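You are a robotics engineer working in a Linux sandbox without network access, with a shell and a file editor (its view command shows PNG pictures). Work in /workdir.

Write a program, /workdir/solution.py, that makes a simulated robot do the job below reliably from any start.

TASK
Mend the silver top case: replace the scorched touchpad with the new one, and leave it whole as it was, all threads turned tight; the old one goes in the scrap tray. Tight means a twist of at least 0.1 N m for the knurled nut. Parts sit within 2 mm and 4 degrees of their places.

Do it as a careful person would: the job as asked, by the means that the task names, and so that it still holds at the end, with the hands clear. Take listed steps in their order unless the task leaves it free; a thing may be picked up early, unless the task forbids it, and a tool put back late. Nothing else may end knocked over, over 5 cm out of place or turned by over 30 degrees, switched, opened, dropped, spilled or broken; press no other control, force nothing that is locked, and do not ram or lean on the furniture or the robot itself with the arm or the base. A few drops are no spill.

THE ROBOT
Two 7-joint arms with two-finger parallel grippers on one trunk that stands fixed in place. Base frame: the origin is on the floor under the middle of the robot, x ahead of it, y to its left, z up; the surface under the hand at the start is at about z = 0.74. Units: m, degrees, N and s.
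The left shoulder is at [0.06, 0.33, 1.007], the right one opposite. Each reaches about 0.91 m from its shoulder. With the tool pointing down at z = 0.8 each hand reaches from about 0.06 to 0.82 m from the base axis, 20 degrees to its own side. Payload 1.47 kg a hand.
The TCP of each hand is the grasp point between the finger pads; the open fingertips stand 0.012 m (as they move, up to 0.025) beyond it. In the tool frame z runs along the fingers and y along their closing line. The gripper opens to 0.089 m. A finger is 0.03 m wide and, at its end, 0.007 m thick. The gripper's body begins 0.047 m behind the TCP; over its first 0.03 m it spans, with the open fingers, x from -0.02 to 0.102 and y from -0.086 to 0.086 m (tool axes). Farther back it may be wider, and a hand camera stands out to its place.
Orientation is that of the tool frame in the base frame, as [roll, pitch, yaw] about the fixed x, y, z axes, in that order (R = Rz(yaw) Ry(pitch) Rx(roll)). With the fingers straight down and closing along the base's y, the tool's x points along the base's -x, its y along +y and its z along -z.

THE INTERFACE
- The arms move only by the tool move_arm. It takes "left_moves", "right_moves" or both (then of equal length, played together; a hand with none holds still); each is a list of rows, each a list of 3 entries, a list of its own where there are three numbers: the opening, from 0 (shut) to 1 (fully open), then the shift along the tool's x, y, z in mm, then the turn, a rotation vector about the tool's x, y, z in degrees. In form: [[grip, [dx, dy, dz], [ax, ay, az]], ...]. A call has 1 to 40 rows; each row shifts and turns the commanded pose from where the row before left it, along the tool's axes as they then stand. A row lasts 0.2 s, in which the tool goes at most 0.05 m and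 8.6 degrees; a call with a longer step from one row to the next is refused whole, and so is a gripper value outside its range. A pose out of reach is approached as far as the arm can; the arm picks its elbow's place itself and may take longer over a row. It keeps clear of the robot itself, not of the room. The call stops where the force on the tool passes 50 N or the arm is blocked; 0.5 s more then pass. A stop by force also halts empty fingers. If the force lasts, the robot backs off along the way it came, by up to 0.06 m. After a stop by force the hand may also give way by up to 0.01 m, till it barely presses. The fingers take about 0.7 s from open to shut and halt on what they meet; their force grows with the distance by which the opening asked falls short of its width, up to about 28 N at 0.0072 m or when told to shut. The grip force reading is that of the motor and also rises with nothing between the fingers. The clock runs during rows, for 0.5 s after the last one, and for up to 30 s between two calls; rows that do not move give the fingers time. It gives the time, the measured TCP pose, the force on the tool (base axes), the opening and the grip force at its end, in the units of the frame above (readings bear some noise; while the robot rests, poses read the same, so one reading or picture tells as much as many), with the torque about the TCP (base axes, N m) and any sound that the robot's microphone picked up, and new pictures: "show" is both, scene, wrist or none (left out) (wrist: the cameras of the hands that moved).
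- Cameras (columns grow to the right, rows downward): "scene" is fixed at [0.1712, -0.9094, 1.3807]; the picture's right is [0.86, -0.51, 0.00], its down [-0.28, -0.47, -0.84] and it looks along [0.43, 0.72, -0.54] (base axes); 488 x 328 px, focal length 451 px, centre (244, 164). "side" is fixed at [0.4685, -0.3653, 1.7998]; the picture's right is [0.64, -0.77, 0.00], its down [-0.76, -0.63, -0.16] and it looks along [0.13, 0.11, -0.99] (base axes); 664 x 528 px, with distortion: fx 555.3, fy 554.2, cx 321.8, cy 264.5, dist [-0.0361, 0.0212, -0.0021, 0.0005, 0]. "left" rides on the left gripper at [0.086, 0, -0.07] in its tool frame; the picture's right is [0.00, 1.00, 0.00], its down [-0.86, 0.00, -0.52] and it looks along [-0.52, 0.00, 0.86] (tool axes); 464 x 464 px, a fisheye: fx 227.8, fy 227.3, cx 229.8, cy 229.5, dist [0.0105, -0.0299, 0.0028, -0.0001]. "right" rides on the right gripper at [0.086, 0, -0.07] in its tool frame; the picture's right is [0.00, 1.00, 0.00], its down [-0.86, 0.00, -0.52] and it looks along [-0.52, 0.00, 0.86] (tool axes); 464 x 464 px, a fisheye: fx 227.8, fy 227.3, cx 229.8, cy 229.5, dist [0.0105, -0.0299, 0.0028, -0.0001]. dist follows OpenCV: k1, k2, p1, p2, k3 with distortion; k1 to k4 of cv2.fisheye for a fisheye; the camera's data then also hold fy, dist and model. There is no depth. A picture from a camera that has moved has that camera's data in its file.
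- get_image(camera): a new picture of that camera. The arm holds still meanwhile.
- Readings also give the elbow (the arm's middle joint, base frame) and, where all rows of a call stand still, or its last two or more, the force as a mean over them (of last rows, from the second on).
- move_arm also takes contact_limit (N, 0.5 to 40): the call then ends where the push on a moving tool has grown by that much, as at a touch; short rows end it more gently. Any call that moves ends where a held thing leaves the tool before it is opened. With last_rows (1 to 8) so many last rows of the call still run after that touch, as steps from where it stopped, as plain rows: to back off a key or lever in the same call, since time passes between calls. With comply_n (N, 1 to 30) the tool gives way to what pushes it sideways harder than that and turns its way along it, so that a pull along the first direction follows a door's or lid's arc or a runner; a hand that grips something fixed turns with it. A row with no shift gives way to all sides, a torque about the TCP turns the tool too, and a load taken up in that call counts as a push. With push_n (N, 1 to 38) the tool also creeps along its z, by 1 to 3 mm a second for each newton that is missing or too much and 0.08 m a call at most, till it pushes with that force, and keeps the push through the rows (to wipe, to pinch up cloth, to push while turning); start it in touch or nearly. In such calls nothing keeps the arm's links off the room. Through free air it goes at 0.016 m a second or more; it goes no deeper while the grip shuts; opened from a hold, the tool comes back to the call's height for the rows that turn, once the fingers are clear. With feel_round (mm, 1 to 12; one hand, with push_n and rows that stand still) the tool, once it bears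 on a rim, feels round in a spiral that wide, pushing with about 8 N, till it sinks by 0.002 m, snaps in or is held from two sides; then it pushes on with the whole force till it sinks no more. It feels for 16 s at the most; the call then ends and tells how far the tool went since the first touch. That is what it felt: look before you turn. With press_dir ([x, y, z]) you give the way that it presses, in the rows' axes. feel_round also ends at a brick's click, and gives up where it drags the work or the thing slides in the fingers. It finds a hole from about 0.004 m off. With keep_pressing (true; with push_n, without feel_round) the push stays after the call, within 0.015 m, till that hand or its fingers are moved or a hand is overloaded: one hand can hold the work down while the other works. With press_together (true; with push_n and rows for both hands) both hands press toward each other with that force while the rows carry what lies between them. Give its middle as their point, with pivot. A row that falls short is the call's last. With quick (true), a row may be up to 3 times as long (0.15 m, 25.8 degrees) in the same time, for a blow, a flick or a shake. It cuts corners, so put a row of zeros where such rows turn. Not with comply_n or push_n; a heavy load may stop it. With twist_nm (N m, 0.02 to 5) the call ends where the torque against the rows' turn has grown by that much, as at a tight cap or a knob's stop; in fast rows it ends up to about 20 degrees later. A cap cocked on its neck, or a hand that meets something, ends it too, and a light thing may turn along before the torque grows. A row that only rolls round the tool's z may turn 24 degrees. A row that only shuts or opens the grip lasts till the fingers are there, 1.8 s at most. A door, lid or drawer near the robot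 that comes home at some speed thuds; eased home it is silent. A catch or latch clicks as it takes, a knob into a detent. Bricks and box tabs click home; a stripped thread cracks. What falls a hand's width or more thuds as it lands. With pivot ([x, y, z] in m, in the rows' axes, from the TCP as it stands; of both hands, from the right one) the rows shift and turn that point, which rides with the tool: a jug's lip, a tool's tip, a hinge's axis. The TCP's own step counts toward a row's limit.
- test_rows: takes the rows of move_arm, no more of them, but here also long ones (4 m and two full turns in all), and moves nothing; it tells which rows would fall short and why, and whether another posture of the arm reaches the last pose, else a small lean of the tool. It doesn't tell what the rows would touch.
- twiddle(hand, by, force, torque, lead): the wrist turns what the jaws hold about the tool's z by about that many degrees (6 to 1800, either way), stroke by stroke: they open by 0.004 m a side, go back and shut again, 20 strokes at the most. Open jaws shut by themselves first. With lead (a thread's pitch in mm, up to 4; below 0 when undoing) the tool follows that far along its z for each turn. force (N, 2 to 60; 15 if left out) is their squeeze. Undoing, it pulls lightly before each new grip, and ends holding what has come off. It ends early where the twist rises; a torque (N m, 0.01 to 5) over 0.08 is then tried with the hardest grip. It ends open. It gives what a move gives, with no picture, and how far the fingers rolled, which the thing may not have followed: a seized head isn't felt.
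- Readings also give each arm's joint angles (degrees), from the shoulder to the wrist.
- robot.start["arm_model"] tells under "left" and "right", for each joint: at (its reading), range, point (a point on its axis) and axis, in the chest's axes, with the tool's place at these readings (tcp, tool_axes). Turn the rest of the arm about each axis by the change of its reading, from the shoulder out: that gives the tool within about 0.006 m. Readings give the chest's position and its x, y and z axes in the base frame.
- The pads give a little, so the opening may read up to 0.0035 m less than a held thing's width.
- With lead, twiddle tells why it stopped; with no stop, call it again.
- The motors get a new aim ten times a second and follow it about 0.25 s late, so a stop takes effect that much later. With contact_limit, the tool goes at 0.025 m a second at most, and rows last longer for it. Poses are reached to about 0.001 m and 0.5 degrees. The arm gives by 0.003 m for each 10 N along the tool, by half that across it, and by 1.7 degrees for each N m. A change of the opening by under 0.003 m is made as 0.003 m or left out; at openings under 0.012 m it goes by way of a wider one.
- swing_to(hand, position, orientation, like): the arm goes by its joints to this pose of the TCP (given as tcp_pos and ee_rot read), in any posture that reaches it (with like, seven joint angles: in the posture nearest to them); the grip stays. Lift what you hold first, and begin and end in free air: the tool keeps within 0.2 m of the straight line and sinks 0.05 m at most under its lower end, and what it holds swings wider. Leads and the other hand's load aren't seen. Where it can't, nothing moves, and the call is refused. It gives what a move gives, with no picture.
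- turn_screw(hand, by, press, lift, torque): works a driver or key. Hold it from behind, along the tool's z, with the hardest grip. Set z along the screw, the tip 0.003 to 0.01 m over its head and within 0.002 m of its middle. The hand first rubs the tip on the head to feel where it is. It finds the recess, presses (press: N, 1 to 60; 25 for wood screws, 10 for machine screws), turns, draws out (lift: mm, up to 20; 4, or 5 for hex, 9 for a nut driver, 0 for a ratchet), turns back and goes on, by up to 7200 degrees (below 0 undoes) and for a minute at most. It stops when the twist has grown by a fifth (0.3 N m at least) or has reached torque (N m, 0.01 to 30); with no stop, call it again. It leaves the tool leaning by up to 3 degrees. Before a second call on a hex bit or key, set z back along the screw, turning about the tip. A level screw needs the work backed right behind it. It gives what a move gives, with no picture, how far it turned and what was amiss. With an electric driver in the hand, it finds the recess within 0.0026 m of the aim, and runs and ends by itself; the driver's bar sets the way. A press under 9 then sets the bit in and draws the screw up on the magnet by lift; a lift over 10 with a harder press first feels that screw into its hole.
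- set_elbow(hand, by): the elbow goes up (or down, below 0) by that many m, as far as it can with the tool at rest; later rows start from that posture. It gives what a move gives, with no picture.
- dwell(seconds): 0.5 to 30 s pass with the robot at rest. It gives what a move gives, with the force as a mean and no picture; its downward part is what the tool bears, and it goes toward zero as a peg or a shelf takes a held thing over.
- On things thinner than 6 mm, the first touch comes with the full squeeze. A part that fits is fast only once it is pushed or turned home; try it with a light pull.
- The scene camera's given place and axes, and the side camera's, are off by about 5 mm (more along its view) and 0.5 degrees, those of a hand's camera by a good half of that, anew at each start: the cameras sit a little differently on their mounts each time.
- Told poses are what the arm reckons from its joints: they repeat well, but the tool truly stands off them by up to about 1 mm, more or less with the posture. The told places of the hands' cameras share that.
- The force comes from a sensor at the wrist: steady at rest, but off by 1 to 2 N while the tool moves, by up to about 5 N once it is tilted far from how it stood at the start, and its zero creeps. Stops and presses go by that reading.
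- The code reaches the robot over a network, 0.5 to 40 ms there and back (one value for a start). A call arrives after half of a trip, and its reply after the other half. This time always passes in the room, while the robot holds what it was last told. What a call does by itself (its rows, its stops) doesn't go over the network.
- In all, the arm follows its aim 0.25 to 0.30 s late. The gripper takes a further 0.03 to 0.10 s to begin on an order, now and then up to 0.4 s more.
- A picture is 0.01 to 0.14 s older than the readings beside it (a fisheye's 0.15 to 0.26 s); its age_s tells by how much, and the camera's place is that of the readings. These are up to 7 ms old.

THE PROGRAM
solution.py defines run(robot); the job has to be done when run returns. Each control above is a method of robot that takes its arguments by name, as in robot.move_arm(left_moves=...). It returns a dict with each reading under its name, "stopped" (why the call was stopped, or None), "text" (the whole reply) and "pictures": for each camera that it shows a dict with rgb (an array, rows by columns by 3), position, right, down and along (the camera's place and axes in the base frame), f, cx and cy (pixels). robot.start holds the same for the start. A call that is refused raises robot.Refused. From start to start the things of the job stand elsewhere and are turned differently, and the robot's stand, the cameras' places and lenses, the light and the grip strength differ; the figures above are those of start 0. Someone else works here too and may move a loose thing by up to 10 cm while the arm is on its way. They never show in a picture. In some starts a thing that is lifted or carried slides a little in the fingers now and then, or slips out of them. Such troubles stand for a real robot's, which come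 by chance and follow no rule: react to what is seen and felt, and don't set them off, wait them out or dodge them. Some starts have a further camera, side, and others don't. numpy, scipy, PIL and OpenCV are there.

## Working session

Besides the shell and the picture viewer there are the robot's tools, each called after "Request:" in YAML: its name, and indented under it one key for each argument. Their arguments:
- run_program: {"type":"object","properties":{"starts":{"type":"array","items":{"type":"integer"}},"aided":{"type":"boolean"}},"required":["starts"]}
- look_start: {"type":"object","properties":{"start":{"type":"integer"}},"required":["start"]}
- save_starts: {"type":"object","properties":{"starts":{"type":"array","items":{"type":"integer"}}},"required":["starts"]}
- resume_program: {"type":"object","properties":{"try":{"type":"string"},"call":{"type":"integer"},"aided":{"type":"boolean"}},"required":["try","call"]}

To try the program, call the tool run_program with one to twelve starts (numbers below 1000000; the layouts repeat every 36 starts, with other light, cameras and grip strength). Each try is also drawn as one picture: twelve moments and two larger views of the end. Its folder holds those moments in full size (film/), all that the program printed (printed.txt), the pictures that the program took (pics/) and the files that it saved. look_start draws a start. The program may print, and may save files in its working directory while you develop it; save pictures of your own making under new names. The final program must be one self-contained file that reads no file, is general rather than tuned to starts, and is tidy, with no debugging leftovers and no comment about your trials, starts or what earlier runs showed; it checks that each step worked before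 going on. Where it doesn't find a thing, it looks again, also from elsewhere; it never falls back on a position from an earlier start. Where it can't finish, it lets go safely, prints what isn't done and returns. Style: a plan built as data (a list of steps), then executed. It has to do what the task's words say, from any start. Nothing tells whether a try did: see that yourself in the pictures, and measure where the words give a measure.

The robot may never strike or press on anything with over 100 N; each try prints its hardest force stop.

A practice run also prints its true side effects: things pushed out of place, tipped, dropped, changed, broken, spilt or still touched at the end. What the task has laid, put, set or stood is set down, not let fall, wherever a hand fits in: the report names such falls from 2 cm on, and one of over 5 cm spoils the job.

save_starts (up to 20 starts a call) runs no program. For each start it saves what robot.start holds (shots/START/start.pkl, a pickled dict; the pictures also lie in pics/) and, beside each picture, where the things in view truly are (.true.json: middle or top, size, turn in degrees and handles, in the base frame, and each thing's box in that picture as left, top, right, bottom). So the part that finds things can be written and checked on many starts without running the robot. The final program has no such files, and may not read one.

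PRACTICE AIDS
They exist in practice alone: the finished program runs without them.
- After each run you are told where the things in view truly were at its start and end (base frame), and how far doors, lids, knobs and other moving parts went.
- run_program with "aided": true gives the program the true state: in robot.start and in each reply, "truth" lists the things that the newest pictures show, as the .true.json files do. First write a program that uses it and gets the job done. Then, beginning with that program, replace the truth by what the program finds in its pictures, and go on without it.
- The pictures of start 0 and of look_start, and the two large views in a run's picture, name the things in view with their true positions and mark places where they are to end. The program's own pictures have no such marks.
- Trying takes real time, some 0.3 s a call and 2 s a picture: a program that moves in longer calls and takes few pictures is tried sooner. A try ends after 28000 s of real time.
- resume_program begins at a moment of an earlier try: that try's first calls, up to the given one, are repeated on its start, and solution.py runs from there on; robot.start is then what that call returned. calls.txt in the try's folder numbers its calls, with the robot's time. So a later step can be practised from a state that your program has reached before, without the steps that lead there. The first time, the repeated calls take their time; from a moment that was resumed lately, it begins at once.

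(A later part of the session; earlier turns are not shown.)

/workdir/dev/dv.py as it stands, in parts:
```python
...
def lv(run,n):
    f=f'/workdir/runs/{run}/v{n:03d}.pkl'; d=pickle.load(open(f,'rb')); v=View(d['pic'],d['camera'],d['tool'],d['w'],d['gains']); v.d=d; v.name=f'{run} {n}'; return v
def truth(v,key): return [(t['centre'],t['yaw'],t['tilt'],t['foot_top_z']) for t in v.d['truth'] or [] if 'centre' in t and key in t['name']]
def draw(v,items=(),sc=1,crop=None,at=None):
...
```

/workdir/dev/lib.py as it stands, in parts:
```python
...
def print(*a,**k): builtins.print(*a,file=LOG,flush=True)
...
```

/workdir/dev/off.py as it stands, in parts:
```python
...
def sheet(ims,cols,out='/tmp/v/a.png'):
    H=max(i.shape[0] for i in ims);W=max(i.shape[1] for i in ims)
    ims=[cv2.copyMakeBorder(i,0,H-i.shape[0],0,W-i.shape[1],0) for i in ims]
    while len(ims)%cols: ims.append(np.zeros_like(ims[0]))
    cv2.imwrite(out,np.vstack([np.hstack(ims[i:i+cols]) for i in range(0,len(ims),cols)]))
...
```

```bash
cd /workdir && sed -n 330,700p src/main.py
```

```text
    falling: np.ndarray
    layer: str
    reach: float


def circle(middle, radius, layer, count, hollow=False):
    angles = np.arange(count) * 2 * math.pi / count
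    outward = np.column_stack([np.cos(angles), np.sin(angles), np.zeros(count)])
    return Outline(middle + radius * outward, -outward if hollow else outward, layer, 0.8 * radius)


def rectangle(middle, half_x, half_y, layer, spacing, hollow=False):
    def ticks(half):
        return np.linspace(spacing - half, half - spacing, round(2 * half / spacing) - 1)
    sides = [((sign * half_x, y, 0), (sign, 0, 0)) for sign in (-1, 1) for y in ticks(half_y)]
    ends = [((x, sign * half_y, 0), (0, sign, 0)) for sign in (-1, 1) for x in ticks(half_x)]
    points, outward = np.array(sides + ends, float).transpose(1, 0, 2)
    return Outline(middle + points, -outward if hollow else outward, layer, half_x / 2)


def patch(middle, half_x, half_y):
    return np.array([middle + (x * half_x, y * half_y, 0) for x in np.linspace(-1, 1, 5) for y in np.linspace(-1, 1, 5)])


class Trace:
    """Where a picture shows the edges of a part's outlines, sought across each of their points."""

    def __init__(self, view, outlines, frame, reach):
        self.view = view
        columns = [self.seek(outline, frame, min(reach, outline.reach)) for outline in outlines]
        self.pixels, self.normals, self.found, self.in_sight = (np.concatenate(column) for column in zip(*columns))
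        self.points = np.concatenate([outline.points for outline in outlines])
        self.owners = np.concatenate([[i] * len(outline.points) for i, outline in enumerate(outlines)])

    def seek(self, outline, frame, reach):
        view = self.view
        points, falling = apply(frame, outline.points), outline.falling @ frame[:3, :3].T
        pixels = view.project(points)
        along = view.project(points + MM * np.cross(frame[:3, 2], falling)) - pixels
        along /= np.linalg.norm(along, axis=1, keepdims=True) + 1e-9
        normals = view.project(points + MM * falling) - pixels
        normals -= along * (normals * along).sum(1, keepdims=True)
        pixels_per_mm = np.linalg.norm(normals, axis=1, keepdims=True) + 1e-9
        normals /= pixels_per_mm
        span = np.clip(pixels_per_mm * reach / MM, 1.5, 30)
        offsets = np.arange(-2 * math.ceil(span.max()) - 2, 2 * math.ceil(span.max()) + 3) / 2
        line = pixels[:, None] + offsets[:, None] * normals[:, None]
        profile = sum(view.read(outline.layer, line + shift * along[:, None]) for shift in (-0.7, 0, 0.7)) / 3
        fall = (profile[:, :-2] - profile[:, 2:]) / (view.read("light", line).mean(1, keepdims=True) + 20)
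        offsets = offsets[1:-1]
        usable = (np.abs(offsets) <= span) & (view.read("seen", line[:, 1:-1]) > 0.99)
        best = np.argmax((fall * usable * (1 - 0.4 * np.abs(offsets) / span))[:, 1:-1], 1) + 1
        each = np.arange(len(best))
        before, peak, after = (fall[each, best + k] for k in (-1, 0, 1))
        shift = offsets[best] + 0.25 * np.clip((before - after) / np.minimum(before - 2 * peak + after, -1e-6), -2, 2)
        in_sight = view.read("seen", pixels) > 0.99
        return pixels + shift[:, None] * normals, normals, in_sight & usable[each, best] & (peak > 0.025), in_sight

    def errors(self, frame, correction=np.eye(4)):
        """The distances, in pixels, of the edges found from the outlines of a part at that pose."""
        misses = self.view.project(apply(frame, self.points), correction) - self.pixels
        return (misses * self.normals).sum(1)[self.found]


def nudge(values):
    return pose(values[:3] * MM, values[3:6])


def solve(errors_at, values, spread, tolerance):
    """Gauss-Newton steps that pay little heed to errors beyond the tolerance."""
    stiffness = (0.5 / (np.array(spread) + 1e-4)) ** 2
    for _ in range(5):
        errors = errors_at(values)
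        slopes = np.column_stack([(errors_at(values + step) - errors) / 0.01 for step in 0.01 * np.eye(len(values))])
        weighted = slopes.T / (1 + (errors / tolerance) ** 2) ** 2
        values = values - np.linalg.solve(weighted @ slopes + np.diag(stiffness), weighted @ errors + stiffness * values)
    return values


def fit(views, outlines, guess, spread, reach):
    """Moves a part from the guess till its outlines lie on the pictures' edges, seeking them within the reach."""
    values = np.zeros(6)
    for width in np.geomspace(reach, MM, 4):
        traces = [Trace(view, outlines, guess @ nudge(values), width) for view in views]
        values = solve(lambda v: np.concatenate([trace.errors(guess @ nudge(v)) for trace in traces]),
                       values, spread, 1.2 * width / MM)
    return guess @ nudge(values)


def agreement(view, outlines, frame):
    """For each outline, the share of its points in sight that lie on an edge of the picture."""
    trace = Trace(view, outlines, frame, MM)
    hits, in_sight, total = (np.bincount(owners, minlength=len(outlines)) for owners in (
        trace.owners[trace.found][np.abs(trace.errors(frame)) < 1], trace.owners[trace.in_sight], trace.owners))
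    return hits / np.maximum(in_sight, total / 3)


# ------------------------------------------------------------------ the things
# A part's frame is at the middle of its underside, with y along its length. The case's frame is on its
# floor midway between the studs, with x toward the keyboard. Seated parts are turned as the case is.

TABLE_HEIGHT = 0.74
FLOOR_ABOVE_TABLE = 7 * MM
STUD_Y, STUD_TOP = 70 * MM, 12 * MM
GUIDE_TOP = 3 * MM
TRAY_HALF, TRAY_FLOOR, TRAY_RIM = mm(55, 80), 4 * MM, 24 * MM
THREAD_PITCH = 0.8 * MM
TIGHT_TORQUE = 0.17

COLLAR = [circle(mm(0, 0, 4), 4.75 * MM, "gold", 32)]
NUT = [circle(mm(0, 0, 11), 8.7 * MM, "gold", 24), circle(mm(0, 0, 11), 2.1 * MM, "gold", 12, hollow=True)]
BRACKET = [circle(mm(0, y, 2.1), 1.5 * MM, "light", 8, hollow=True) for y in range(-40, 41, 16)]
BOARD = rectangle(mm(0, 0, 4), 29 * MM, 50 * MM, "green", 3 * MM)
CONNECTOR = rectangle(mm(11, 0, 12), 7 * MM, 12 * MM, "light", 2 * MM)
LABEL = patch(mm(14, -31, 4), 4 * MM, 11 * MM)


def spot_nuts(view, middle, half):
    discs = Overhead(view, middle + mm(0, 0, 5.5), half, MM).shapes("is gold", 9.5 * MM, 9.5 * MM, 0.3, rounded=True)
    return [fit([view], NUT, raised(disc, -5.5 * MM), (20, 20, 0.3, 0, 0, 0), 3 * MM) for disc in discs]


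def spot_brackets(view, middle, half):
    """Finds rows of six evenly spaced dark dots."""
    overhead = Overhead(view, middle, half, 0.6 * MM)
    light = np.log(cv2.GaussianBlur(overhead.layer("light"), (0, 0), 1) + 10)
    ring = cv2.circle(np.zeros((15, 15), np.uint8), (7, 7), 6, 1)
    contrast = (cv2.erode(light, ring) - light) * overhead.seen
    cells = overhead.peaks(contrast, 0.12, 3 * MM, 80)
    dots, strengths = np.array([overhead.points[cell] for cell in cells]), np.array([contrast[cell] for cell in cells])
    eye, rows = place_of(view.camera), []
    for index, first in enumerate(dots):
        for last in dots[:index]:
            length = np.linalg.norm(last - first)
            gaps = np.linalg.norm(np.linspace(first, last, 6)[:, None] - dots, axis=2)
            if 0.065 < length < 0.1 and gaps.min(1).max() < 2 * MM:
                centre = eye + ((first + last) / 2 - eye) * 0.08 / length - mm(0, 0, 2.1)
                heading = math.degrees(math.atan2(first[0] - last[0], last[1] - first[1]))
                rows.append((strengths[gaps.argmin(1)].min(), level(centre, wrap(heading, 180))))
    rows.sort(key=lambda row: -row[0])
    return [fit([view], BRACKET, frame, UNROLLED, 1.5 * MM) for _, frame in rows[:3]]


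def spot_pads(view, middle, half, faulty):
    """Finds touchpads that do, or do not, bear the red label."""
    found = []
    for board in Overhead(view, middle + mm(0, 0, 4), half, 2 * MM).shapes("is green", 29 * MM, 50 * MM, 0.2):
        board = fit([view], [BOARD], raised(board, -4 * MM), FREE, 8 * MM)
        for flip in (0, 180):
            frame = fit([view], [BOARD, CONNECTOR], board @ level(heading=flip), FREE, 2.5 * MM)
            red = view.mean("is red", apply(frame, LABEL))
            if red > 0.2 if faulty else red < 0.1:
                found.append(frame)
    return found


def spot_trays(view, middle, half):
    rim = Overhead(view, middle + (0, 0, 0.7 * TRAY_RIM), half, 3 * MM).shapes("is red", *TRAY_HALF, 0.25)
    return [raised(frame, -0.7 * TRAY_RIM) for frame in rim]


def spot_case(view, middle, half):
    """The case's frame, roughly, from two nuts with the green board beside them."""
    nuts = spot_nuts(view, middle + mm(0, 0, 6), half)
    for right in nuts:
        for left in nuts:
            if abs(apart(left, right) - 2 * STUD_Y) < 10 * MM:
                case = frame_of_studs(place_of(right), place_of(left), middle[2])
                if view.mean("is green", apply(case, patch(mm(30, -5, 4), 12 * MM, 42 * MM))) > 0.2:
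                    return case
    return None


def frame_of_studs(right, left, height):
    return level((*(right + left)[:2] / 2, height), math.degrees(math.atan2(right[0] - left[0], left[1] - right[1])))


@dataclass
class Part:
    """A loose part: how it is seen, held and placed, and where it was seen last."""
    name: str
    spot: Callable          # (view, middle, half) -> poses where it may be
    outlines: list
    spread: tuple
    width: float            # between the fingers
    grips: list             # poses of the fingertips in the part's frame, the better first
    depth: float            # how far the fingertips reach below the top of what they hold
    corners: np.ndarray     # of its underside
    seat: np.ndarray        # its place in the case
    rest: np.ndarray        # where on the case it can wait
    stand_off: float        # how far ahead of the fingers it is best seen
    frame: np.ndarray = None
    misses: int = 0

    def shows_in(self, view, frame):
        shares = agreement(view, self.outlines, frame)
        D.log('      shows', self.name, D.six(frame), shares.round(2))  #DEV
        return shares.min() > 0.5 and shares.mean() > 0.7


def underside(half_x, half_y):
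    return np.array([mm(x, y, 0) for x in (-half_x, half_x) for y in (-half_y, half_y)])


def make_nut(name, side):
    grips = [downward(mm(0, 0, 3.3), heading) for heading in (-90, 90, 180, 0, -135, 135)]
    return Part(name, spot_nuts, NUT, UPRIGHT, 18 * MM, grips, 7.7 * MM, underside(6, 6),
                level((0, side * STUD_Y, 6 * MM)), level(mm(0, side * 115, 0)), 0.065)


def make_bracket():
    grips = [downward(mm(0, -29, 3.2), -90), downward(mm(0, 29, 3.2), 90)]
    return Part("bracket", spot_brackets, BRACKET, UNROLLED, 22 * MM, grips, 6.8 * MM, underside(0, 70),
                level(mm(0, 0, 4)), level(mm(88, 0, 3)), 0.02)


def make_pad(name, faulty):
    grips = [downward(mm(11, 0, 5.5), heading) for heading in (-90, 90)]
    return Part(name, lambda *where: spot_pads(*where, faulty), [BOARD, CONNECTOR], FREE, 14 * MM, grips, 6.5 * MM,
                underside(29, 50), level(mm(16, 0, 0)), level(mm(41, 0, 3)), 0.035)


# ------------------------------------------------------------------ the work

class Job:
    def __init__(self, robot):
        self.robot, self.hand = robot, Hand(robot, "right")
        self.nuts = {"right": make_nut("right nut", -1), "left": make_nut("left nut", 1)}
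        self.bracket = make_bracket()
        self.old_pad, self.new_pad = make_pad("scorched touchpad", True), make_pad("new touchpad", False)
        self.case = self.tray = None
        self.table = TABLE_HEIGHT
        self.held = self.in_hand = None
        self.gains, self.correction, self.mounts = np.ones(3), np.eye(4), []

    # ---- looking

    def look(self):
        """A picture from where the hand is. The camera's told pose is steadier than the tool's, so both come from it."""
        picture = self.hand.picture()
        camera = told_camera(picture)
        self.mounts.append(between(self.hand.pose, camera))
        tool = camera @ np.linalg.inv(np.mean(self.mounts, axis=0))
        D.saw(self, picture, camera, tool)  #DEV
        return View(picture, camera @ self.correction, tool, self.hand.width, self.gains)

    def fly(self, target):
        """Takes the empty hand to the target, above everything on the table."""
        clear = self.table + 0.062
        if self.hand.aim[2, 3] < clear - MM:
            self.hand.lift(clear - self.hand.aim[2, 3])
        self.hand.travel(target)

    def look_from(self, tool):
        self.fly(leaned_into_reach(tool))
        return self.look()

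    def sweep(self, near, heights):
        """Views of the table from each height, those closest to a pose first; with the square that each covers."""
        for height in heights:
            spacing = 1.3 * height
            places = [level((x, y, self.table)) for x in np.arange(0.3 + spacing / 2, 0.85, spacing)
                      for y in np.arange(-0.75 + spacing / 2, 0.2, spacing)]
            for place in [near] + sorted(places, key=lambda place: apart(place, near)):
                middle = np.array([*place_of(place)[:2], self.table + FLOOR_ABOVE_TABLE])
                for heading in (-90, 180) if place is near else (180,):
                    tool = downward(middle + (0, 0, height), heading) @ pose((-0.04, 0, 0))
                    if in_reach(tool) and abs(self.hand.wrist_at(tool)) < WRIST_LIMIT:
                        yield self.look_from(tool), middle, height + 0.08

    def recognise(self, part, view, middle, half):
        """Seeks the part in a view; if it is there, notes its pose."""
        others = [nut.frame for nut in self.nuts.values() if nut is not part and part.outlines is NUT]
        found = [frame for frame in part.spot(view, middle, half)
                 if -0.012 < frame[2, 3] - self.table < 0.04 and tilt_of(frame) < 50
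                 and all(apart(frame, other) > 10 * MM for other in others) and part.shows_in(view, frame)]
        if found and part.outlines is NUT:
            found.sort(key=lambda frame: apart(frame, part.frame))
        if found:
            part.frame = found[0]
            if part.outlines is not BRACKET and part.outlines is not NUT:
                return True
            part.frame = part.frame @ level(heading=self.squared(part))
        return bool(found)

    def squared(self, part):
        """The turn that brings a symmetric part's frame closest to the case's."""
        off = heading_of(self.case) - heading_of(part.frame)
        return off if part.outlines is NUT else off - wrap(off, 180)

    def look_closely(self, part, grip):
        """A view of the place where the part was last; None if it isn't about there."""
        expected = part.frame
        over = downward(apply(expected, place_of(grip)), heading_of(expected @ grip))
        view = self.look_from(over @ pose((-part.stand_off, 0, -0.075)))
        return view if self.recognise(part, view, place_of(expected), 0.12) else None

    def find(self, part):
        """Finds the part, first where it was last, then all over the table. Gives a close view of it."""
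        if part.frame is not None:
            for grip in self.grips_for(part)[:2]:
                view = self.look_closely(part, grip)
                if view:
                    return view
        near = self.case @ pose((0, -0.28, 0)) if part.frame is None else part.frame
        heights = (0.11,) if (part.outlines is NUT or part.outlines is BRACKET) else (0.2, 0.11)
        for view, middle, half in self.sweep(near, heights):
            if self.recognise(part, view, middle, half):
                view = self.look_closely(part, self.grips_for(part)[0])
                if view:
                    return view
        raise Trouble(f"the {part.name} is nowhere to be seen")

    def find_tray(self):
        near = self.case @ pose((0.1, 0.25, 0)) if self.tray is None else self.tray
        for view, middle, half in self.sweep(near, (0.2,)):
            for self.tray in spot_trays(view, np.array([*middle[:2], self.table]), half)[:1]:
                return
        raise Trouble("the scrap tray is nowhere to be seen")

    def measure_case(self):
        """Measures the case anew by the collars of the bare studs, each seen from straight above."""
        studs = []
        for nut in self.nuts.values():
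            collar = self.case @ pose((*place_of(nut.seat)[:2], 0))
            view = self.look_from(collar @ downward((0, 0, 0.056), -90) @ pose((-0.086, 0, 0)))
            collar = fit([view], COLLAR, collar, SLIDING, 3 * MM)
            D.log('   collar', D.six(collar), agreement(view, COLLAR, collar))  #DEV
            if agreement(view, COLLAR, collar)[0] < 0.5:
                raise Trouble("a stud isn't in sight")
            studs.append(place_of(collar))
        if abs(np.linalg.norm(studs[1] - studs[0]) - 2 * STUD_Y) > 1.5 * MM:
            raise Trouble("the studs weren't measured right")
        self.case = frame_of_studs(*studs, self.case[2, 3])
        D.log('   case', D.six(self.case), np.linalg.norm(studs[1] - studs[0]))  #DEV

    # ---- handling

    def tool_for(self, part, grip):
        return leaned_into_reach(part.frame @ grip @ pose((0, 0, -finger_reach(part.width))))

    def grips_for(self, part):
        """The grips that the wrist can take, with those that came to nothing put last."""
        grips = [grip for grip in part.grips if abs(self.hand.wrist_at(part.frame @ grip)) < WRIST_LIMIT]
        first = part.misses // 2 % len(grips)
        return grips[first:] + grips[:first]

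    def hover_over(self, part):
        """Finds the part, puts the open fingers over it and measures it from there. Gives the grip to take."""
        first = self.find(part)
        grip = self.grips_for(part)[0]
        self.fly(raised(self.tool_for(part, grip), 0.03))
        self.hand.jaws(part.width + 8 * MM)
        second = self.look()
        frame = fit([first, second], part.outlines, part.frame, part.spread, 3 * MM)
        if not part.shows_in(second, frame):
            frame = fit([second], part.outlines, part.frame, part.spread, 3 * MM)
            if not part.shows_in(second, frame):
                raise Trouble(f"the {part.name} isn't where it just was")
        part.frame = frame
        D.found(self, part)  #DEV
        return grip

    def take(self, part, grip):
        """Lowers the hovering fingers round the part and shuts them."""
        part.misses += 1
        tool = self.tool_for(part, grip)
        self.hand.move(tool @ pose((0, 0, -part.depth - 5 * MM)))
        if self.hand.move(tool, stride=2 * MM, contact_limit=3):
            if np.linalg.norm(place_of(between(tool, self.hand.aim))) > part.depth - 3 * MM:
                raise Trouble(f"the fingers don't get down beside the {part.name}")
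```

```bash
cd /workdir && sed -n 700,1100p src/main.py
```

```text
                raise Trouble(f"the fingers don't get down beside the {part.name}")
            self.hand.lift(0.5 * MM)
        self.hand.grasp(part.width)
        self.held, self.in_hand = part, between(tool @ grip_slack(tool, self.hand.aim), part.frame)
        part.misses = 0

    def held_frame(self):
        return self.hand.aim @ self.in_hand

    def tool_holding_at(self, frame):
        return frame @ np.linalg.inv(self.in_hand)

    def lift_to(self, height):
        """Lifts the held part straight up till all of it is that far above the case's floor."""
        rise = self.case[2, 3] + height - apply(self.held_frame(), self.held.corners)[:, 2].min()
        if rise > 0 and self.hand.lift(rise, stride=3 * MM, contact_limit=8):
            raise Trouble(f"the {self.held.name} doesn't come free")

    def carry(self, *frames):
        for frame in frames:
            self.hand.travel(leaned_into_reach(self.tool_holding_at(frame)))

    def over_case(self, xyz):
        return self.case @ pose(xyz)

    def measure_held(self):
        """Measures the held part in the fingers; gives its pose and that of the tool."""
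        part, view = self.held, self.look()
        outlines = part.outlines if (part.outlines is NUT or part.outlines is BRACKET) else [BOARD]
        spread = SLIDING if outlines is NUT else UNROLLED
        guesses = [view.tool @ self.in_hand]
        if outlines is BRACKET:
            guesses += [frame @ level(heading=180 * round(wrap(heading_of(guesses[0]) - heading_of(frame)) / 180))
                        for frame in spot_brackets(view, place_of(guesses[0]), 0.07)]
        for guess in guesses:
            frame = fit([view], outlines, guess, spread, 6 * MM)
            shares = agreement(view, outlines, frame)
            D.log('   held', part.name, 'in case', D.six(between(self.case, frame)), 'slid', D.six(between(view.tool @ self.in_hand, frame)), shares.round(2))  #DEV
            if shares.min() > 0.5:
                self.in_hand = between(view.tool, frame)
                return frame, view.tool
        raise Trouble(f"the {part.name} doesn't sit right in the fingers")

    def line_up(self, target):
        """Brings the held part to the target, by what the camera sees of it."""
        self.hand.travel(self.tool_holding_at(target))
        for _ in range(4):
            frame, _ = self.measure_held()
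            if np.abs(apply(between(target, frame), self.held.corners) - self.held.corners)[:, :2].max() < 0.25 * MM:
                return
            self.hand.move(target @ between(frame, self.hand.aim))

    def let_go(self):
        part = self.held
        part.frame = self.held_frame()
        self.held = None
        self.hand.jaws(part.width + 8 * MM)

    def set_down(self, frame):
        """Lowers the held part from above the pose till it touches, and lets go."""
        self.carry(raised(frame, 4 * MM))
        if not self.hand.feel_down(12 * MM):
            raise Trouble(f"nothing bears the {self.held.name}")
        self.let_go()

    def is_at(self, part, frame, sideways, height):
        off = apply(between(frame, part.frame), part.corners) - part.corners
        D.log('   is_at', part.name, (off[:, :2].__abs__().max() / MM).round(2), (off[:, 2] / MM).round(2))  #DEV
        return np.abs(off[:, :2]).max() < sideways and off[:, 2].max() < height

    def is_seated(self, part):
        return self.is_at(part, self.case @ part.seat, 1.5 * MM, 1.7 * MM)

    def seat(self, part, lip):
        """Lowers the held part into its place, past a lip of that height, and lets go once it is home."""
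        seat = self.case @ part.seat
        for x, y in [(0, 0), (0, 0), (0.4, 0), (-0.4, 0), (0, 0.5), (0, -0.5), (0.6, 0.6), (-0.6, -0.6), (0.6, -0.6), (-0.6, 0.6)]:
            self.line_up(seat @ pose((x * MM, y * MM, lip + 2.5 * MM)))
            self.hand.feel_down(lip + 5 * MM)
            part.frame, _ = self.measure_held()
            if self.is_seated(part):
                return self.let_go()
            self.lift_to(part.seat[2, 3] + lip + 2.5 * MM)
        raise Trouble(f"the {part.name} doesn't go home")

    def recover(self):
        """After trouble: sets down whatever is held, and raises the open hand."""
        part = self.held
        try:
            if part and self.hand.held_width:
                self.hand.feel_down(0.05)
        except Trouble:
            pass
        if part:
            self.let_go()
        elif self.hand.opening == 0:
            self.hand.jaws(self.hand.width + 8 * MM)
        self.hand.lift(0.03)

    # ---- the steps

    def clear_left_hand(self):
        left = Hand(self.robot, "left")
        left.move(pose((0.35, 0.25, 1.05), turn_of(left.aim)))

    def locate_case(self):
        for view, middle, half in self.sweep(level((0.55, -0.33, self.table)), (0.2, 0.11)):
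            self.case = spot_case(view, middle, half)
            if self.case is not None:
                D.log('   case', D.six(self.case))  #DEV
                return
        raise Trouble("the top case is nowhere to be seen")

    def calibrate(self):
        """Feels the height of the case's floor, and finds how the camera really sits from views of the bracket."""
        hand, views, frames = self.hand, [], []
        self.correction = np.eye(4)
        stations = [(-90, 0.03), (180, 0.03), (90, 0.03), (180, 0.075), (-90, 0.06)]
        for heading, back in stations:
            view = self.look_from(self.case @ downward((0, 0, 0.056), heading) @ pose((-back, 0, 0)))
            rows = [row for row in spot_brackets(view, apply(self.case, mm(0, 0, 6)), 0.07) if apart(row, self.case) < 0.02]
            if rows:
                views.append(view)
                frames.append(rows[0] @ level(heading=180 * round(wrap(heading_of(self.case) - heading_of(rows[0])) / 180)))
        if len(views) < 4:
            self.locate_case()
            raise Trouble("the bracket isn't in sight")
        palm_rest = np.vstack([apply(self.case, patch(mm(0, y, 0), 0.02, 0.015)) for y in (-110, 110)])
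        grey = np.nanmean([[view.mean(layer, palm_rest) for layer in "rgb"] for view in views], axis=0)
        self.gains = self.gains * grey.mean() / grey

        hand.jaws(0.0)
        self.fly(self.case @ self.nuts["right"].rest @ downward((0, 0, 0.04), -90))
        if not hand.feel_down(0.03):
            raise Trouble("the case's floor wasn't felt")
        floor = self.look().tool[2, 3] - finger_reach(0.0)
        hand.lift(0.03)
        hand.jaws(0.026)

        outlines = BRACKET + [circle(apply(nut.seat, mm(0, 0, 11 - 4)), 2.1 * MM, "gold", 12, hollow=True) for nut in self.nuts.values()]
        guess = level((*np.mean([place_of(frame)[:2] for frame in frames], axis=0), floor + 4 * MM), heading_of(frames[0]))
        traces, values = [Trace(view, BRACKET, frame, MM) for view, frame in zip(views, frames)], np.zeros(12)
        told = [view.camera for view in views]
        for tolerance in (20, 2, 1, 0.7):
            for view, camera in zip(views, told):
                view.camera = camera
            values = solve(lambda v: np.concatenate([trace.errors(guess @ nudge(v[6:]), nudge(v[:6])) for trace in traces]),
                           values, (3, 3, 3, 0.3, 0.3, 0.3, 20, 20, 0, 0, 0, 15), tolerance)
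            for view, camera in zip(views, told):
                view.camera = camera @ nudge(values[:6])
            traces = [Trace(view, outlines, guess @ nudge(values[6:]), MM) for view in views]
        bracket = guess @ nudge(values[6:])
        D.log('   calib', values.round(2), D.six(bracket), floor, self.gains, [np.sqrt(np.mean(t.errors(bracket) ** 2)).round(2) for t in traces])  #DEV
        if not all(self.bracket.shows_in(view, bracket) for view in views):
            raise Trouble("the views of the bracket don't agree")
        self.correction = nudge(values[:6])
        self.case, self.table = raised(bracket, -4 * MM), floor - FLOOR_ABOVE_TABLE
        for part in (*self.nuts.values(), self.bracket, self.old_pad):
            part.frame = self.case @ part.seat

    def on_stud(self, nut):
        return self.is_at(nut, self.case @ nut.seat, 2 * MM, 6.5 * MM)

    def strokes(self, nut, count, direction):
        """Turns the nut between the fingers by long strokes of the wrist, following its thread. Ends holding it."""
        hand = self.hand
        for _ in range(count):
            hand.jaws(nut.width + 7 * MM)
            hand.roll(-direction * WRIST_LIMIT - hand.wrist)
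            hand.grasp(nut.width)
            if hand.roll(direction * 2 * WRIST_LIMIT, **({"twist_nm": 0.05} if direction > 0 else {})):
                return
            hand.lift(-direction * THREAD_PITCH * 2 * WRIST_LIMIT / 360)

    def remove_nut(self, side):
        nut, hand = self.nuts[side], self.hand
        grip = self.hover_over(nut)
        if self.on_stud(nut):
            turns = (STUD_TOP - between(self.case, nut.frame)[2, 3] - 0.7 * MM) / THREAD_PITCH
            self.take(nut, grip)
            self.strokes(nut, int(np.clip(math.ceil(turns * 180 / WRIST_LIMIT), 1, 8)), -1)
            while hand.lift(3 * MM, stride=MM, contact_limit=4):
                self.strokes(nut, 1, -1)
            self.lift_to(STUD_TOP + 2 * MM)
            hand.roll(wrap(heading_of(hand.aim) - heading_of(self.case) + 90 + hand.wrist) - hand.wrist)
            self.in_hand = self.in_hand @ level(heading=heading_of(self.case) - heading_of(self.held_frame()))
        elif self.is_at(nut, self.case @ nut.rest, 15 * MM, 2 * MM):
            return True
        else:
            self.take(nut, grip)
            self.lift_to(STUD_TOP + 3 * MM)
        self.carry(self.case @ raised(nut.rest, 10 * MM))
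        self.set_down(self.case @ nut.rest)
        return False

    def remove_bracket(self):
        bracket = self.bracket
        grip = self.hover_over(bracket)
        if self.is_at(bracket, self.case @ bracket.rest, 12 * MM, 3 * MM):
            return True
        self.take(bracket, grip)
        self.lift_to(STUD_TOP + 3 * MM)
        self.carry(self.case @ pose((0.06, 0, STUD_TOP + 3 * MM)))
        self.set_down(self.case @ bracket.rest)
        return False

    def in_tray(self, pad):
        corners = apply(between(self.tray, pad.frame), pad.corners)
        D.log('   in tray', (corners / MM).round(0).tolist())  #DEV
        return (np.abs(corners[:, :2]) < TRAY_HALF).all() and corners[:, 2].max() < TRAY_FLOOR + 6 * MM

    def scrap_old_pad(self):
        pad = self.old_pad
        self.find_tray()
        grip = self.hover_over(pad)
        if self.in_tray(pad):
            return True
        self.take(pad, grip)
        if between(self.case, pad.frame)[1, 3] < 0.1:
            self.lift_to(STUD_TOP + 3 * MM)
            self.carry(self.over_case((0.041, 0.01, STUD_TOP + 3 * MM)), self.over_case((0.041, 0.11, STUD_TOP + 6 * MM)))
        self.lift_to(TRAY_RIM - FLOOR_ABOVE_TABLE + 6 * MM)
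        inside = self.tray @ level((0, 0, TRAY_FLOOR), 180 * round(wrap(heading_of(self.case) - heading_of(self.tray)) / 180))
        above = raised(inside, TRAY_RIM + 3 * MM)
        if apart(above, self.held_frame()) > 0.15:
            self.carry(above @ pose((0, -0.13, 0)))
        self.carry(above)
        self.set_down(inside)
        return False

    def fit_new_pad(self):
        pad = self.new_pad
        if pad.frame is None:
            self.measure_case()
        grip = self.hover_over(pad)
        if self.is_seated(pad):
            return True
        self.take(pad, grip)
        self.lift_to(STUD_TOP + 4 * MM)
        if between(self.case, pad.frame)[1, 3] < -0.15:
            self.carry(self.over_case((0.041, -0.17, STUD_TOP + 4 * MM)))
        self.carry(self.over_case((0.041, -0.01, STUD_TOP + 3 * MM)), self.case @ raised(pad.seat, 10 * MM))
        self.seat(pad, GUIDE_TOP)
        return False

    def fit_bracket(self):
        bracket = self.bracket
        if apart(bracket.frame, self.case) > 0.02:
            self.measure_case()
        grip = self.hover_over(bracket)
        if self.is_seated(bracket):
            return True
        self.take(bracket, grip)
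        self.lift_to(STUD_TOP + 3 * MM)
        self.seat(bracket, STUD_TOP - bracket.seat[2, 3])
        return False

    def fit_nut(self, side):
        nut, hand = self.nuts[side], self.hand
        grip = self.hover_over(nut)
        if not self.on_stud(nut):
            self.take(nut, grip)
            self.lift_to(STUD_TOP + 2.5 * MM)
            self.line_up(self.case @ raised(nut.seat, STUD_TOP - nut.seat[2, 3] + 2.5 * MM))
            hand.feel_down(8 * MM)
            D.log('   nut touch', D.six(between(self.case, self.held_frame())))  #DEV
            hand.lift(-2 * MM, stride=MM)
            D.log('   nut press', D.six(between(self.case, hand.pose @ self.in_hand)), hand.read('ft_force'))  #DEV
            hand.roll(WRIST_LIMIT - hand.wrist)
            D.log('   nut roll', D.six(between(self.case, hand.pose @ self.in_hand)), hand.read('ft_force'))  #DEV
            self.let_go()
            nut.frame = nut.frame @ level(heading=self.squared(nut))
            return False
        turns = (between(self.case @ nut.seat, nut.frame)[2, 3] - 0.5 * MM) / THREAD_PITCH
        self.take(nut, grip)
        self.strokes(nut, int(turns * 180 / WRIST_LIMIT), 1)
        self.held = None
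        tight = hand.twist_tight(THREAD_PITCH, TIGHT_TORQUE) or hand.twist_tight(THREAD_PITCH, TIGHT_TORQUE)
        nut.frame = self.case @ nut.seat
        self.hover_over(nut)
        return tight and self.is_seated(nut)

    def withdraw(self):
        self.fly(raised(self.hand.aim, 0.15))


def grip_slack(tool, aim):
    return between(tool, aim)


PLAN = [
    ("move the left hand aside", Job.clear_left_hand),
    ("find the top case", Job.locate_case),
    ("calibrate the camera", Job.calibrate),
    ("take off the right nut", Job.remove_nut, "right"),
    ("take off the left nut", Job.remove_nut, "left"),
    ("take off the bracket", Job.remove_bracket),
    ("put the scorched touchpad in the scrap tray", Job.scrap_old_pad),
    ("fit the new touchpad", Job.fit_new_pad),
    ("fit the bracket", Job.fit_bracket),
    ("tighten the right nut", Job.fit_nut, "right"),
    ("tighten the left nut", Job.fit_nut, "left"),
    ("take the hand away", Job.withdraw),
]


def run(robot):
    job = Job(robot)
    if D.begin(globals(), job): return  #DEV
    for index, (name, action, *arguments) in enumerate(PLAN):
        for attempt in range(8):
            D.step(job, index, name, attempt)  #DEV
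            try:
                if action(job, *arguments) is not False:
                    break
            except (Trouble, robot.Refused) as trouble:
                print(f"{name}: {trouble}")
                D.log('TROUBLE', name, trouble)  #DEV
                job.recover()
        else:
            print("Not done:", "; ".join(step[0] for step in PLAN[index:]))
            return
    print("Done: the new touchpad is fitted, both nuts are tight and the old touchpad is in the scrap tray.")
```

```bash
cd /workdir && cat dev/hooks.py dev/build.sh dev/lg.sh dev/dv.py; ls runs/015_start4 | head -80; nproc; free -g
```

```text
import numpy as np, pickle, os, sys
from scipy.spatial.transform import Rotation
np.set_printoptions(precision=3, suppress=True, linewidth=200)
LOG=None; JOB=None; N=0; shot=None; STEP=''
def log(*a):
    global LOG
    if LOG is None: LOG=open('log.txt','w')
    t=JOB.hand.reply['time'] if JOB else 0
    print('%6.1f'%t,*a,file=LOG,flush=True)
def six(T): return '['+' '.join('%.2f'%x for x in np.r_[T[:3,3]*1000,Rotation.from_matrix(T[:3,:3]).as_rotvec(degrees=True)])+']'
def extra(r): return ' | '.join(l for l in r['text'].split('\n') if not l.startswith(('left_','right_','chest','time','left j','right j')))[:300]
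def moved(h,rows,guards,miss):
    r=h.reply; e=extra(r); F=np.array(h.read('ft_force'))
    if r['stopped'] or e or np.linalg.norm(F)>4: log('        mv',len(rows),guards,'F',F,'T',h.read('ft_torque'),'w',h.width,'z',h.read('tcp_pos')[2],'j7',h.wrist,e[:160])
def saw(job,picture,camera,tool):
    global N; N+=1
    pickle.dump(dict(pic=picture,camera=camera@job.correction,tool=tool,w=job.hand.width,gains=job.gains,truth=shot.get('truth'),case=job.case,table=job.table,step=STEP,in_hand=job.in_hand if job.held else None),open('v%03d.pkl'%N,'wb'))
    log('     look',N,'j7',job.hand.wrist)
def found(job,part):
    key=part.name.split()[-1] if 'pad' not in part.name else part.name
    T=[(t['centre'],t['yaw'],t['tilt']) for t in (shot.get('truth') or []) if 'centre' in t and key in t['name']]
    log('   FOUND',part.name,six(part.frame),'in case',six(np.linalg.inv(job.case)@part.frame),T)
def step(job,index,name,attempt):
    global STEP; STEP=name
    log('STEP',index,name,attempt)
def begin(g,job):
    global JOB; JOB=job
    if os.path.exists('/workdir/dev/scenario.py'):
        ns=dict(g); exec(open('/workdir/dev/scenario.py').read(),ns); return ns['scenario'](g,job)
#!/bin/bash
# build.sh dev|final
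cd /workdir
if [ "$1" = final ]; then grep -v '#DEV$' src/main.py > solution.py; else cp src/main.py solution.py; fi
python -m py_compile solution.py && wc -l solution.py
#!/bin/bash
# lg.sh rundir from to
grep -v "  look \|shows" $1/log.txt | awk -v a=${2:-0} -v b=${3:-99999} '$1>=a && $1<=b' | sed "s/stopped in row/row/; s/(right hand): //; s/the push on the tool has grown/push/; s/; the commanded pose is now the measured one//; s/{'contact_limit': /{cl /; s/the held thing left the tool.*/LEFT/" | tr -s ' ' | cut -c1-${4:-210}
import sys; sys.path.insert(0,'/workdir/dev'); sys.path.insert(0,'/workdir/src')
from off import sheet, pickle, glob
import main as V
from main import *
import hooks
from hooks import six
hooks.log=lambda *a:None
def lv(run,n):
    f=f'/workdir/runs/{run}/v{n:03d}.pkl'; d=pickle.load(open(f,'rb')); v=View(d['pic'],d['camera'],d['tool'],d['w'],d['gains']); v.d=d; v.name=f'{run} {n}'; return v
def truth(v,key): return [(t['centre'],t['yaw'],t['tilt'],t['foot_top_z']) for t in v.d['truth'] or [] if 'centre' in t and key in t['name']]
def draw(v,items=(),sc=1,crop=None,at=None):
    im=cv2.resize(np.ascontiguousarray(v.lens['rgb'][:,:,::-1]),None,fx=sc,fy=sc,interpolation=cv2.INTER_CUBIC); allp=[]
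    for outlines,T in items:
        for o in outlines:
            for p in v.project(apply(T,o.points)):
                allp.append(p); cv2.circle(im,tuple(((p+0.5)*sc*16-8).round().astype(int).tolist()),14,(255,0,255),-1,cv2.LINE_AA,4)
    if crop:
        c=np.clip(v.project(np.array(at)) if at is not None else np.mean(allp,0) if allp else np.array([230,200]),crop/2,464-crop/2); x,y=((c-crop/2)*sc).astype(int); im=im[y:y+int(crop*sc),x:x+int(crop*sc)].copy()
    cv2.putText(im,v.name,(4,14),0,0.45,(0,255,255),1); return im
calls.txt
film
film.png
log.txt
pics
printed.txt
solution.py
v001.pkl
v002.pkl
v003.pkl
v004.pkl
v005.pkl
v006.pkl
v007.pkl
v008.pkl
v009.pkl
v010.pkl
v011.pkl
v012.pkl
v013.pkl
v014.pkl
v015.pkl
v016.pkl
v017.pkl
v018.pkl
v019.pkl
v020.pkl
v021.pkl
v022.pkl
v023.pkl
v024.pkl
v025.pkl
v026.pkl
v027.pkl
v028.pkl
v029.pkl
v030.pkl
v031.pkl
v032.pkl
v033.pkl
v034.pkl
v035.pkl
v036.pkl
v037.pkl
v038.pkl
v039.pkl
v040.pkl
v041.pkl
v042.pkl
v043.pkl
v044.pkl
v045.pkl
v046.pkl
v047.pkl
v048.pkl
v049.pkl
v050.pkl
v051.pkl
v052.pkl
v053.pkl
v054.pkl
v055.pkl
v056.pkl
v057.pkl
v058.pkl
v059.pkl
v060.pkl
v061.pkl
v062.pkl
v063.pkl
v064.pkl
v065.pkl
v066.pkl
v067.pkl
v068.pkl
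v069.pkl
v070.pkl
v071.pkl
v072.pkl
v073.pkl
2
               total        used        free      shared  buff/cache   available
Mem:               3           0           3           0           0           3
Swap:              0           0           0
```

```bash
cd /workdir && dev/lg.sh runs/015_start4 200 420 230; cat runs/015_start4/printed.txt | tail -20
```

```text
 223.6 mv 13 {cl 2.0} F [-0.4 -0.1 0.1] T [0.0, -0.02, -0.02] w 0.0176 z 0.775 j7 -65.2 row 6 the force on the tool changed by as much as was asked; the commanded pose now lies on the row's line, as far along as the tool go
 224.5 STEP 4 take off the left nut 1
 230.3 FOUND left nut [603.50 -184.85 746.59 -0.00 0.00 -0.21] in case [-1.00 115.09 -0.08 -0.00 0.00 0.00] [([0.603, -0.185, 0.752], 137.0, 0), ([0.603, -0.414, 0.752], 157.0, 0)]
 230.3 is_at left nut 45.09 [-6.08 -6.08 -6.08 -6.08]
 230.3 is_at left nut 1.0 [-0.08 -0.08 -0.08 -0.08]
 230.3 STEP 5 take off the bracket 0
 236.2 FOUND bracket [602.88 -299.21 750.69 0.18 -0.00 -0.27] in case [-1.20 0.73 4.02 0.18 -0.00 -0.06] [([0.603, -0.299, 0.756], -90.0, 0)]
 236.2 is_at bracket 89.28 [0.8 1.25 0.8 1.25]
 245.0 mv 13 {cl 2.0} F [ 0. -0.1 0.6] T [0.1, -0.03, -0.04] w 0.022 z 0.7783 j7 -81.8 row 7 the force on the tool changed by as much as was asked; the commanded pose now lies on the row's line, as far along as the tool go
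 245.9 STEP 5 take off the bracket 1
 251.6 FOUND bracket [692.64 -300.78 750.06 0.51 -0.00 -0.40] in case [88.56 -0.51 3.39 0.51 -0.00 -0.18] [([0.693, -0.301, 0.755], -90.0, 0)]
 251.6 is_at bracket 0.79 [-0.24 1.02 -0.24 1.02]
 251.6 STEP 6 put the scorched touchpad in the scrap tray 0
 264.2 FOUND scorched touchpad [619.06 -299.06 746.53 0.01 -0.66 -0.09] in case [14.98 0.94 -0.14 0.01 -0.66 0.12] [([0.619, -0.299, 0.753], -90.0, 0)]
 264.2 in tray [[-150.0, -361.0, 7.0], [-150.0, -261.0, 7.0], [-92.0, -361.0, 7.0], [-92.0, -261.0, 7.0]]
 277.2 mv 1 {} F [-0.1 0.1 4.2] T [-0.18, 0.08, 0.0] w 0.0144 z 0.781 j7 -57.8 
 278.7 mv 13 {cl 2.0} F [-0.5 -0.5 0.6] T [0.0, 0.01, -0.01] w 0.0144 z 0.7799 j7 -57.8 row 5 the force on the tool changed by as much as was asked; the commanded pose now lies on the row's line, as far along as the tool go
 280.5 STEP 6 put the scorched touchpad in the scrap tray 1
 292.7 TROUBLE put the scorched touchpad in the scrap tray the scorched touchpad isn't where it just was
 294.4 STEP 6 put the scorched touchpad in the scrap tray 2
 306.5 FOUND scorched touchpad [724.02 36.32 744.03 0.41 0.68 -0.60] in case [118.70 336.71 -2.64 0.41 0.68 -0.39] [([0.725, 0.036, 0.75], -90.0, 0)]
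 306.5 in tray [[-45.0, -26.0, 4.0], [-44.0, 74.0, 5.0], [12.0, -27.0, 4.0], [14.0, 73.0, 4.0]]
 306.5 STEP 7 fit the new touchpad 0
 311.6 collar [603.35 -369.34 746.67 0.00 -0.00 -0.21] [1.]
 314.9 collar [603.46 -229.31 746.67 0.00 -0.00 -0.21] [1.]
 314.9 case [603.41 -299.33 746.67 0.00 0.00 -0.04] 0.14002762252608453
 317.3 TROUBLE fit the new touchpad the arm fell short of its aim
 318.9 STEP 7 fit the new touchpad 1
 321.7 collar [603.57 -369.27 746.67 0.00 -0.00 -0.04] [1.]
 324.9 collar [603.54 -229.23 746.67 -0.00 -0.00 -0.04] [1.]
 324.9 case [603.55 -299.25 746.67 0.00 0.00 0.01] 0.1400351549918818
 335.7 FOUND new touchpad [491.53 -519.45 739.77 0.11 -0.40 -17.86] in case [-112.07 -220.17 -6.90 0.11 -0.40 -17.87] [([0.491, -0.52, 0.746], -108.0, 0)]
 335.7 is_at new touchpad 231.49 [-7.24 -6.94 -6.86 -6.56]
 348.8 held new touchpad in case [16.10 -0.13 5.76 -0.62 -0.17 -0.34] slid [-0.05 0.56 -0.30 -0.48 0.00 -0.03] [1.]
 350.7 held new touchpad in case [16.25 -0.03 5.29 0.25 0.06 0.09] slid [-0.08 0.09 -0.24 0.40 -0.00 -0.08] [1.]
 352.5 held new touchpad in case [16.35 -0.08 5.53 -0.15 0.06 0.22] slid [0.10 -0.03 0.24 -0.39 0.00 0.13] [1.]
 354.4 held new touchpad in case [15.21 -0.52 5.29 0.00 0.04 -0.43] slid [-0.10 -0.02 -0.16 0.16 0.00 -0.13] [1.]
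 357.4 mv 9 {cl 2.0} F [-0.4 0. -0.4] T [-0.03, -0.04, 0.0] w 0.014 z 0.7781 j7 -80.2 row 8 the force on the tool changed by as much as was asked; the commanded pose now lies on the row's line, as far along as the tool go
 358.4 held new touchpad in case [16.09 0.18 0.36 -0.22 0.05 0.16] slid [0.06 -0.03 0.10 -0.18 0.00 0.10] [1.]
 358.4 is_at new touchpad 0.27 [0.58 0.19 0.53 0.14]
 359.4 STEP 7 fit the new touchpad 2
 365.3 FOUND new touchpad [619.48 -298.79 746.46 0.13 -0.63 0.03] in case [15.93 0.45 -0.21 0.13 -0.63 0.02] [([0.62, -0.299, 0.753], -90.0, 0)]
 365.3 is_at new touchpad 0.46 [-0.64 -0.42 0. 0.22]
 365.3 STEP 8 fit the bracket 0
 367.7 collar [603.59 -369.23 746.67 -0.00 -0.00 0.01] [1.]
 370.3 collar [603.49 -229.06 746.67 0.00 -0.00 0.01] [1.]
 370.3 case [603.54 -299.14 746.67 0.00 0.00 0.04] 0.140175912584534
 375.8 FOUND bracket [692.73 -300.78 749.77 0.05 -0.00 -0.42] in case [89.18 -1.70 3.10 0.05 -0.00 -0.46] [([0.693, -0.301, 0.755], -90.0, 0)]
 375.8 is_at bracket 89.74 [-0.96 -0.85 -0.96 -0.85]
 383.8 held bracket in case [0.99 0.99 14.85 -0.07 -0.03 -0.10] slid [0.09 -0.25 0.84 -0.16 -0.00 -0.12] [1. 1. 1. 1. 1. 1.]
 386.5 held bracket in case [-0.42 -0.65 14.57 -0.00 -0.03 -0.13] slid [-0.02 0.02 0.03 0.05 -0.00 -0.04] [1. 1. 1. 1. 1. 1.]
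 388.4 held bracket in case [0.45 -0.47 14.06 -0.21 -0.01 -0.13] slid [0.01 -0.08 -0.13 -0.19 -0.00 0.00] [1. 1. 1. 1. 1. 1.]
 390.3 held bracket in case [-0.29 0.52 15.23 0.38 0.18 0.32] slid [-0.00 0.06 0.10 0.16 -0.00 -0.04] [1. 1. 1. 1. 1. 1.]
 394.4 mv 14 {cl 2.0} F [-0.2 0.1 -0.2] T [0.0, 0.0, 0.01] w 0.022 z 0.7782 j7 -82.5 row 14 the force on the tool changed by as much as was asked; the commanded pose now lies on the row's line, as far along as the tool g
 395.5 held bracket in case [0.60 0.33 4.04 0.01 -0.02 -0.13] slid [0.01 -0.00 0.01 0.04 -0.00 0.01] [1. 1. 1. 1. 1. 1.]
 395.5 is_at bracket 0.76 [0.03 0.06 0.03 0.06]
 396.5 STEP 8 fit the bracket 1
 402.1 FOUND bracket [603.54 -299.12 750.47 -0.23 0.00 -0.06] in case [-0.00 0.03 3.80 -0.23 0.00 -0.10] [([0.604, -0.299, 0.756], -90.0, 0)]
 402.1 is_at bracket 0.13 [ 0.08 -0.48 0.08 -0.48]
 402.1 STEP 9 tighten the right nut 0
 407.4 FOUND right nut [603.56 -413.89 746.30 -0.00 0.00 0.04] in case [-0.06 -114.75 -0.37 -0.00 0.00 -0.00] [([0.603, -0.185, 0.752], 137.0, 0), ([0.603, -0.414, 0.752], 157.0, 0)]
 407.4 is_at right nut 44.75 [-6.37 -6.37 -6.37 -6.37]
 414.8 held right nut in case [-0.70 -70.07 14.99 -0.13 -0.12 -0.05] slid [-0.10 0.16 -0.00 0.00 0.00 -0.00] [0.58 1. ]
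 416.6 held right nut in case [1.01 -70.74 14.88 -0.13 -0.12 -0.05] slid [0.11 -0.07 -0.00 0.00 0.00 -0.00] [0.58 1. ]
 418.5 held right nut in case [-0.51 -70.01 13.79 0.32 0.11 -0.05] slid [0.05 0.06 -0.00 0.00 0.00 -0.00] [0.5 1. ]
 418.5 TROUBLE tighten the right nut the right nut doesn't sit right in the fingers
put the scorched touchpad in the scrap tray: the scorched touchpad isn't where it just was
fit the new touchpad: the arm fell short of its aim
tighten the right nut: the right nut doesn't sit right in the fingers
Done: the new touchpad is fitted, both nuts are tight and the old touchpad is in the scrap tray.
```

```bash
cd /workdir && cat > /tmp/a.py <<'E'
import sys; sys.path.insert(0,'/workdir/dev')
from dv import *
ims=[]
for n in (19,20,21,22,23,24,25,26):
    v=lv('015_start4',n); print(n,v.d['step'],truth(v,'tray'),truth(v,'scorched'))
    ims.append(draw(v))
sheet(ims,4)
E
python /tmp/a.py
```

```text
19 take off the bracket [([0.74, 0.01, 0.752], -90.0, 0, [0.74, 0.764])] [([0.619, -0.299, 0.753], -90.0, 0, [0.747, 0.759])]
20 put the scorched touchpad in the scrap tray [([0.74, 0.01, 0.752], -90.0, 0, [0.74, 0.764])] [([0.619, -0.299, 0.753], -90.0, 0, [0.747, 0.759])]
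21 put the scorched touchpad in the scrap tray [([0.74, 0.01, 0.752], -90.0, 0, [0.74, 0.764])] [([0.619, -0.299, 0.753], -90.0, 0, [0.747, 0.759])]
22 put the scorched touchpad in the scrap tray [([0.74, 0.01, 0.752], -90.0, 0, [0.74, 0.764])] [([0.619, -0.299, 0.753], -90.0, 0, [0.747, 0.759])]
23 put the scorched touchpad in the scrap tray [([0.74, 0.01, 0.752], -90.0, 0, [0.74, 0.764])] [([0.741, 0.01, 0.75], -90.0, 0, [0.744, 0.756])]
24 put the scorched touchpad in the scrap tray [([0.74, 0.01, 0.752], -90.0, 0, [0.74, 0.764])] [([0.741, 0.01, 0.75], -90.0, 0, [0.744, 0.756])]
25 put the scorched touchpad in the scrap tray [([0.74, 0.01, 0.752], -90.0, 0, [0.74, 0.764])] [([0.725, 0.036, 0.75], -90.0, 0, [0.744, 0.756])]
26 put the scorched touchpad in the scrap tray [([0.74, 0.01, 0.752], -90.0, 0, [0.74, 0.764])] [([0.725, 0.036, 0.75], -90.0, 0, [0.744, 0.756])]
```

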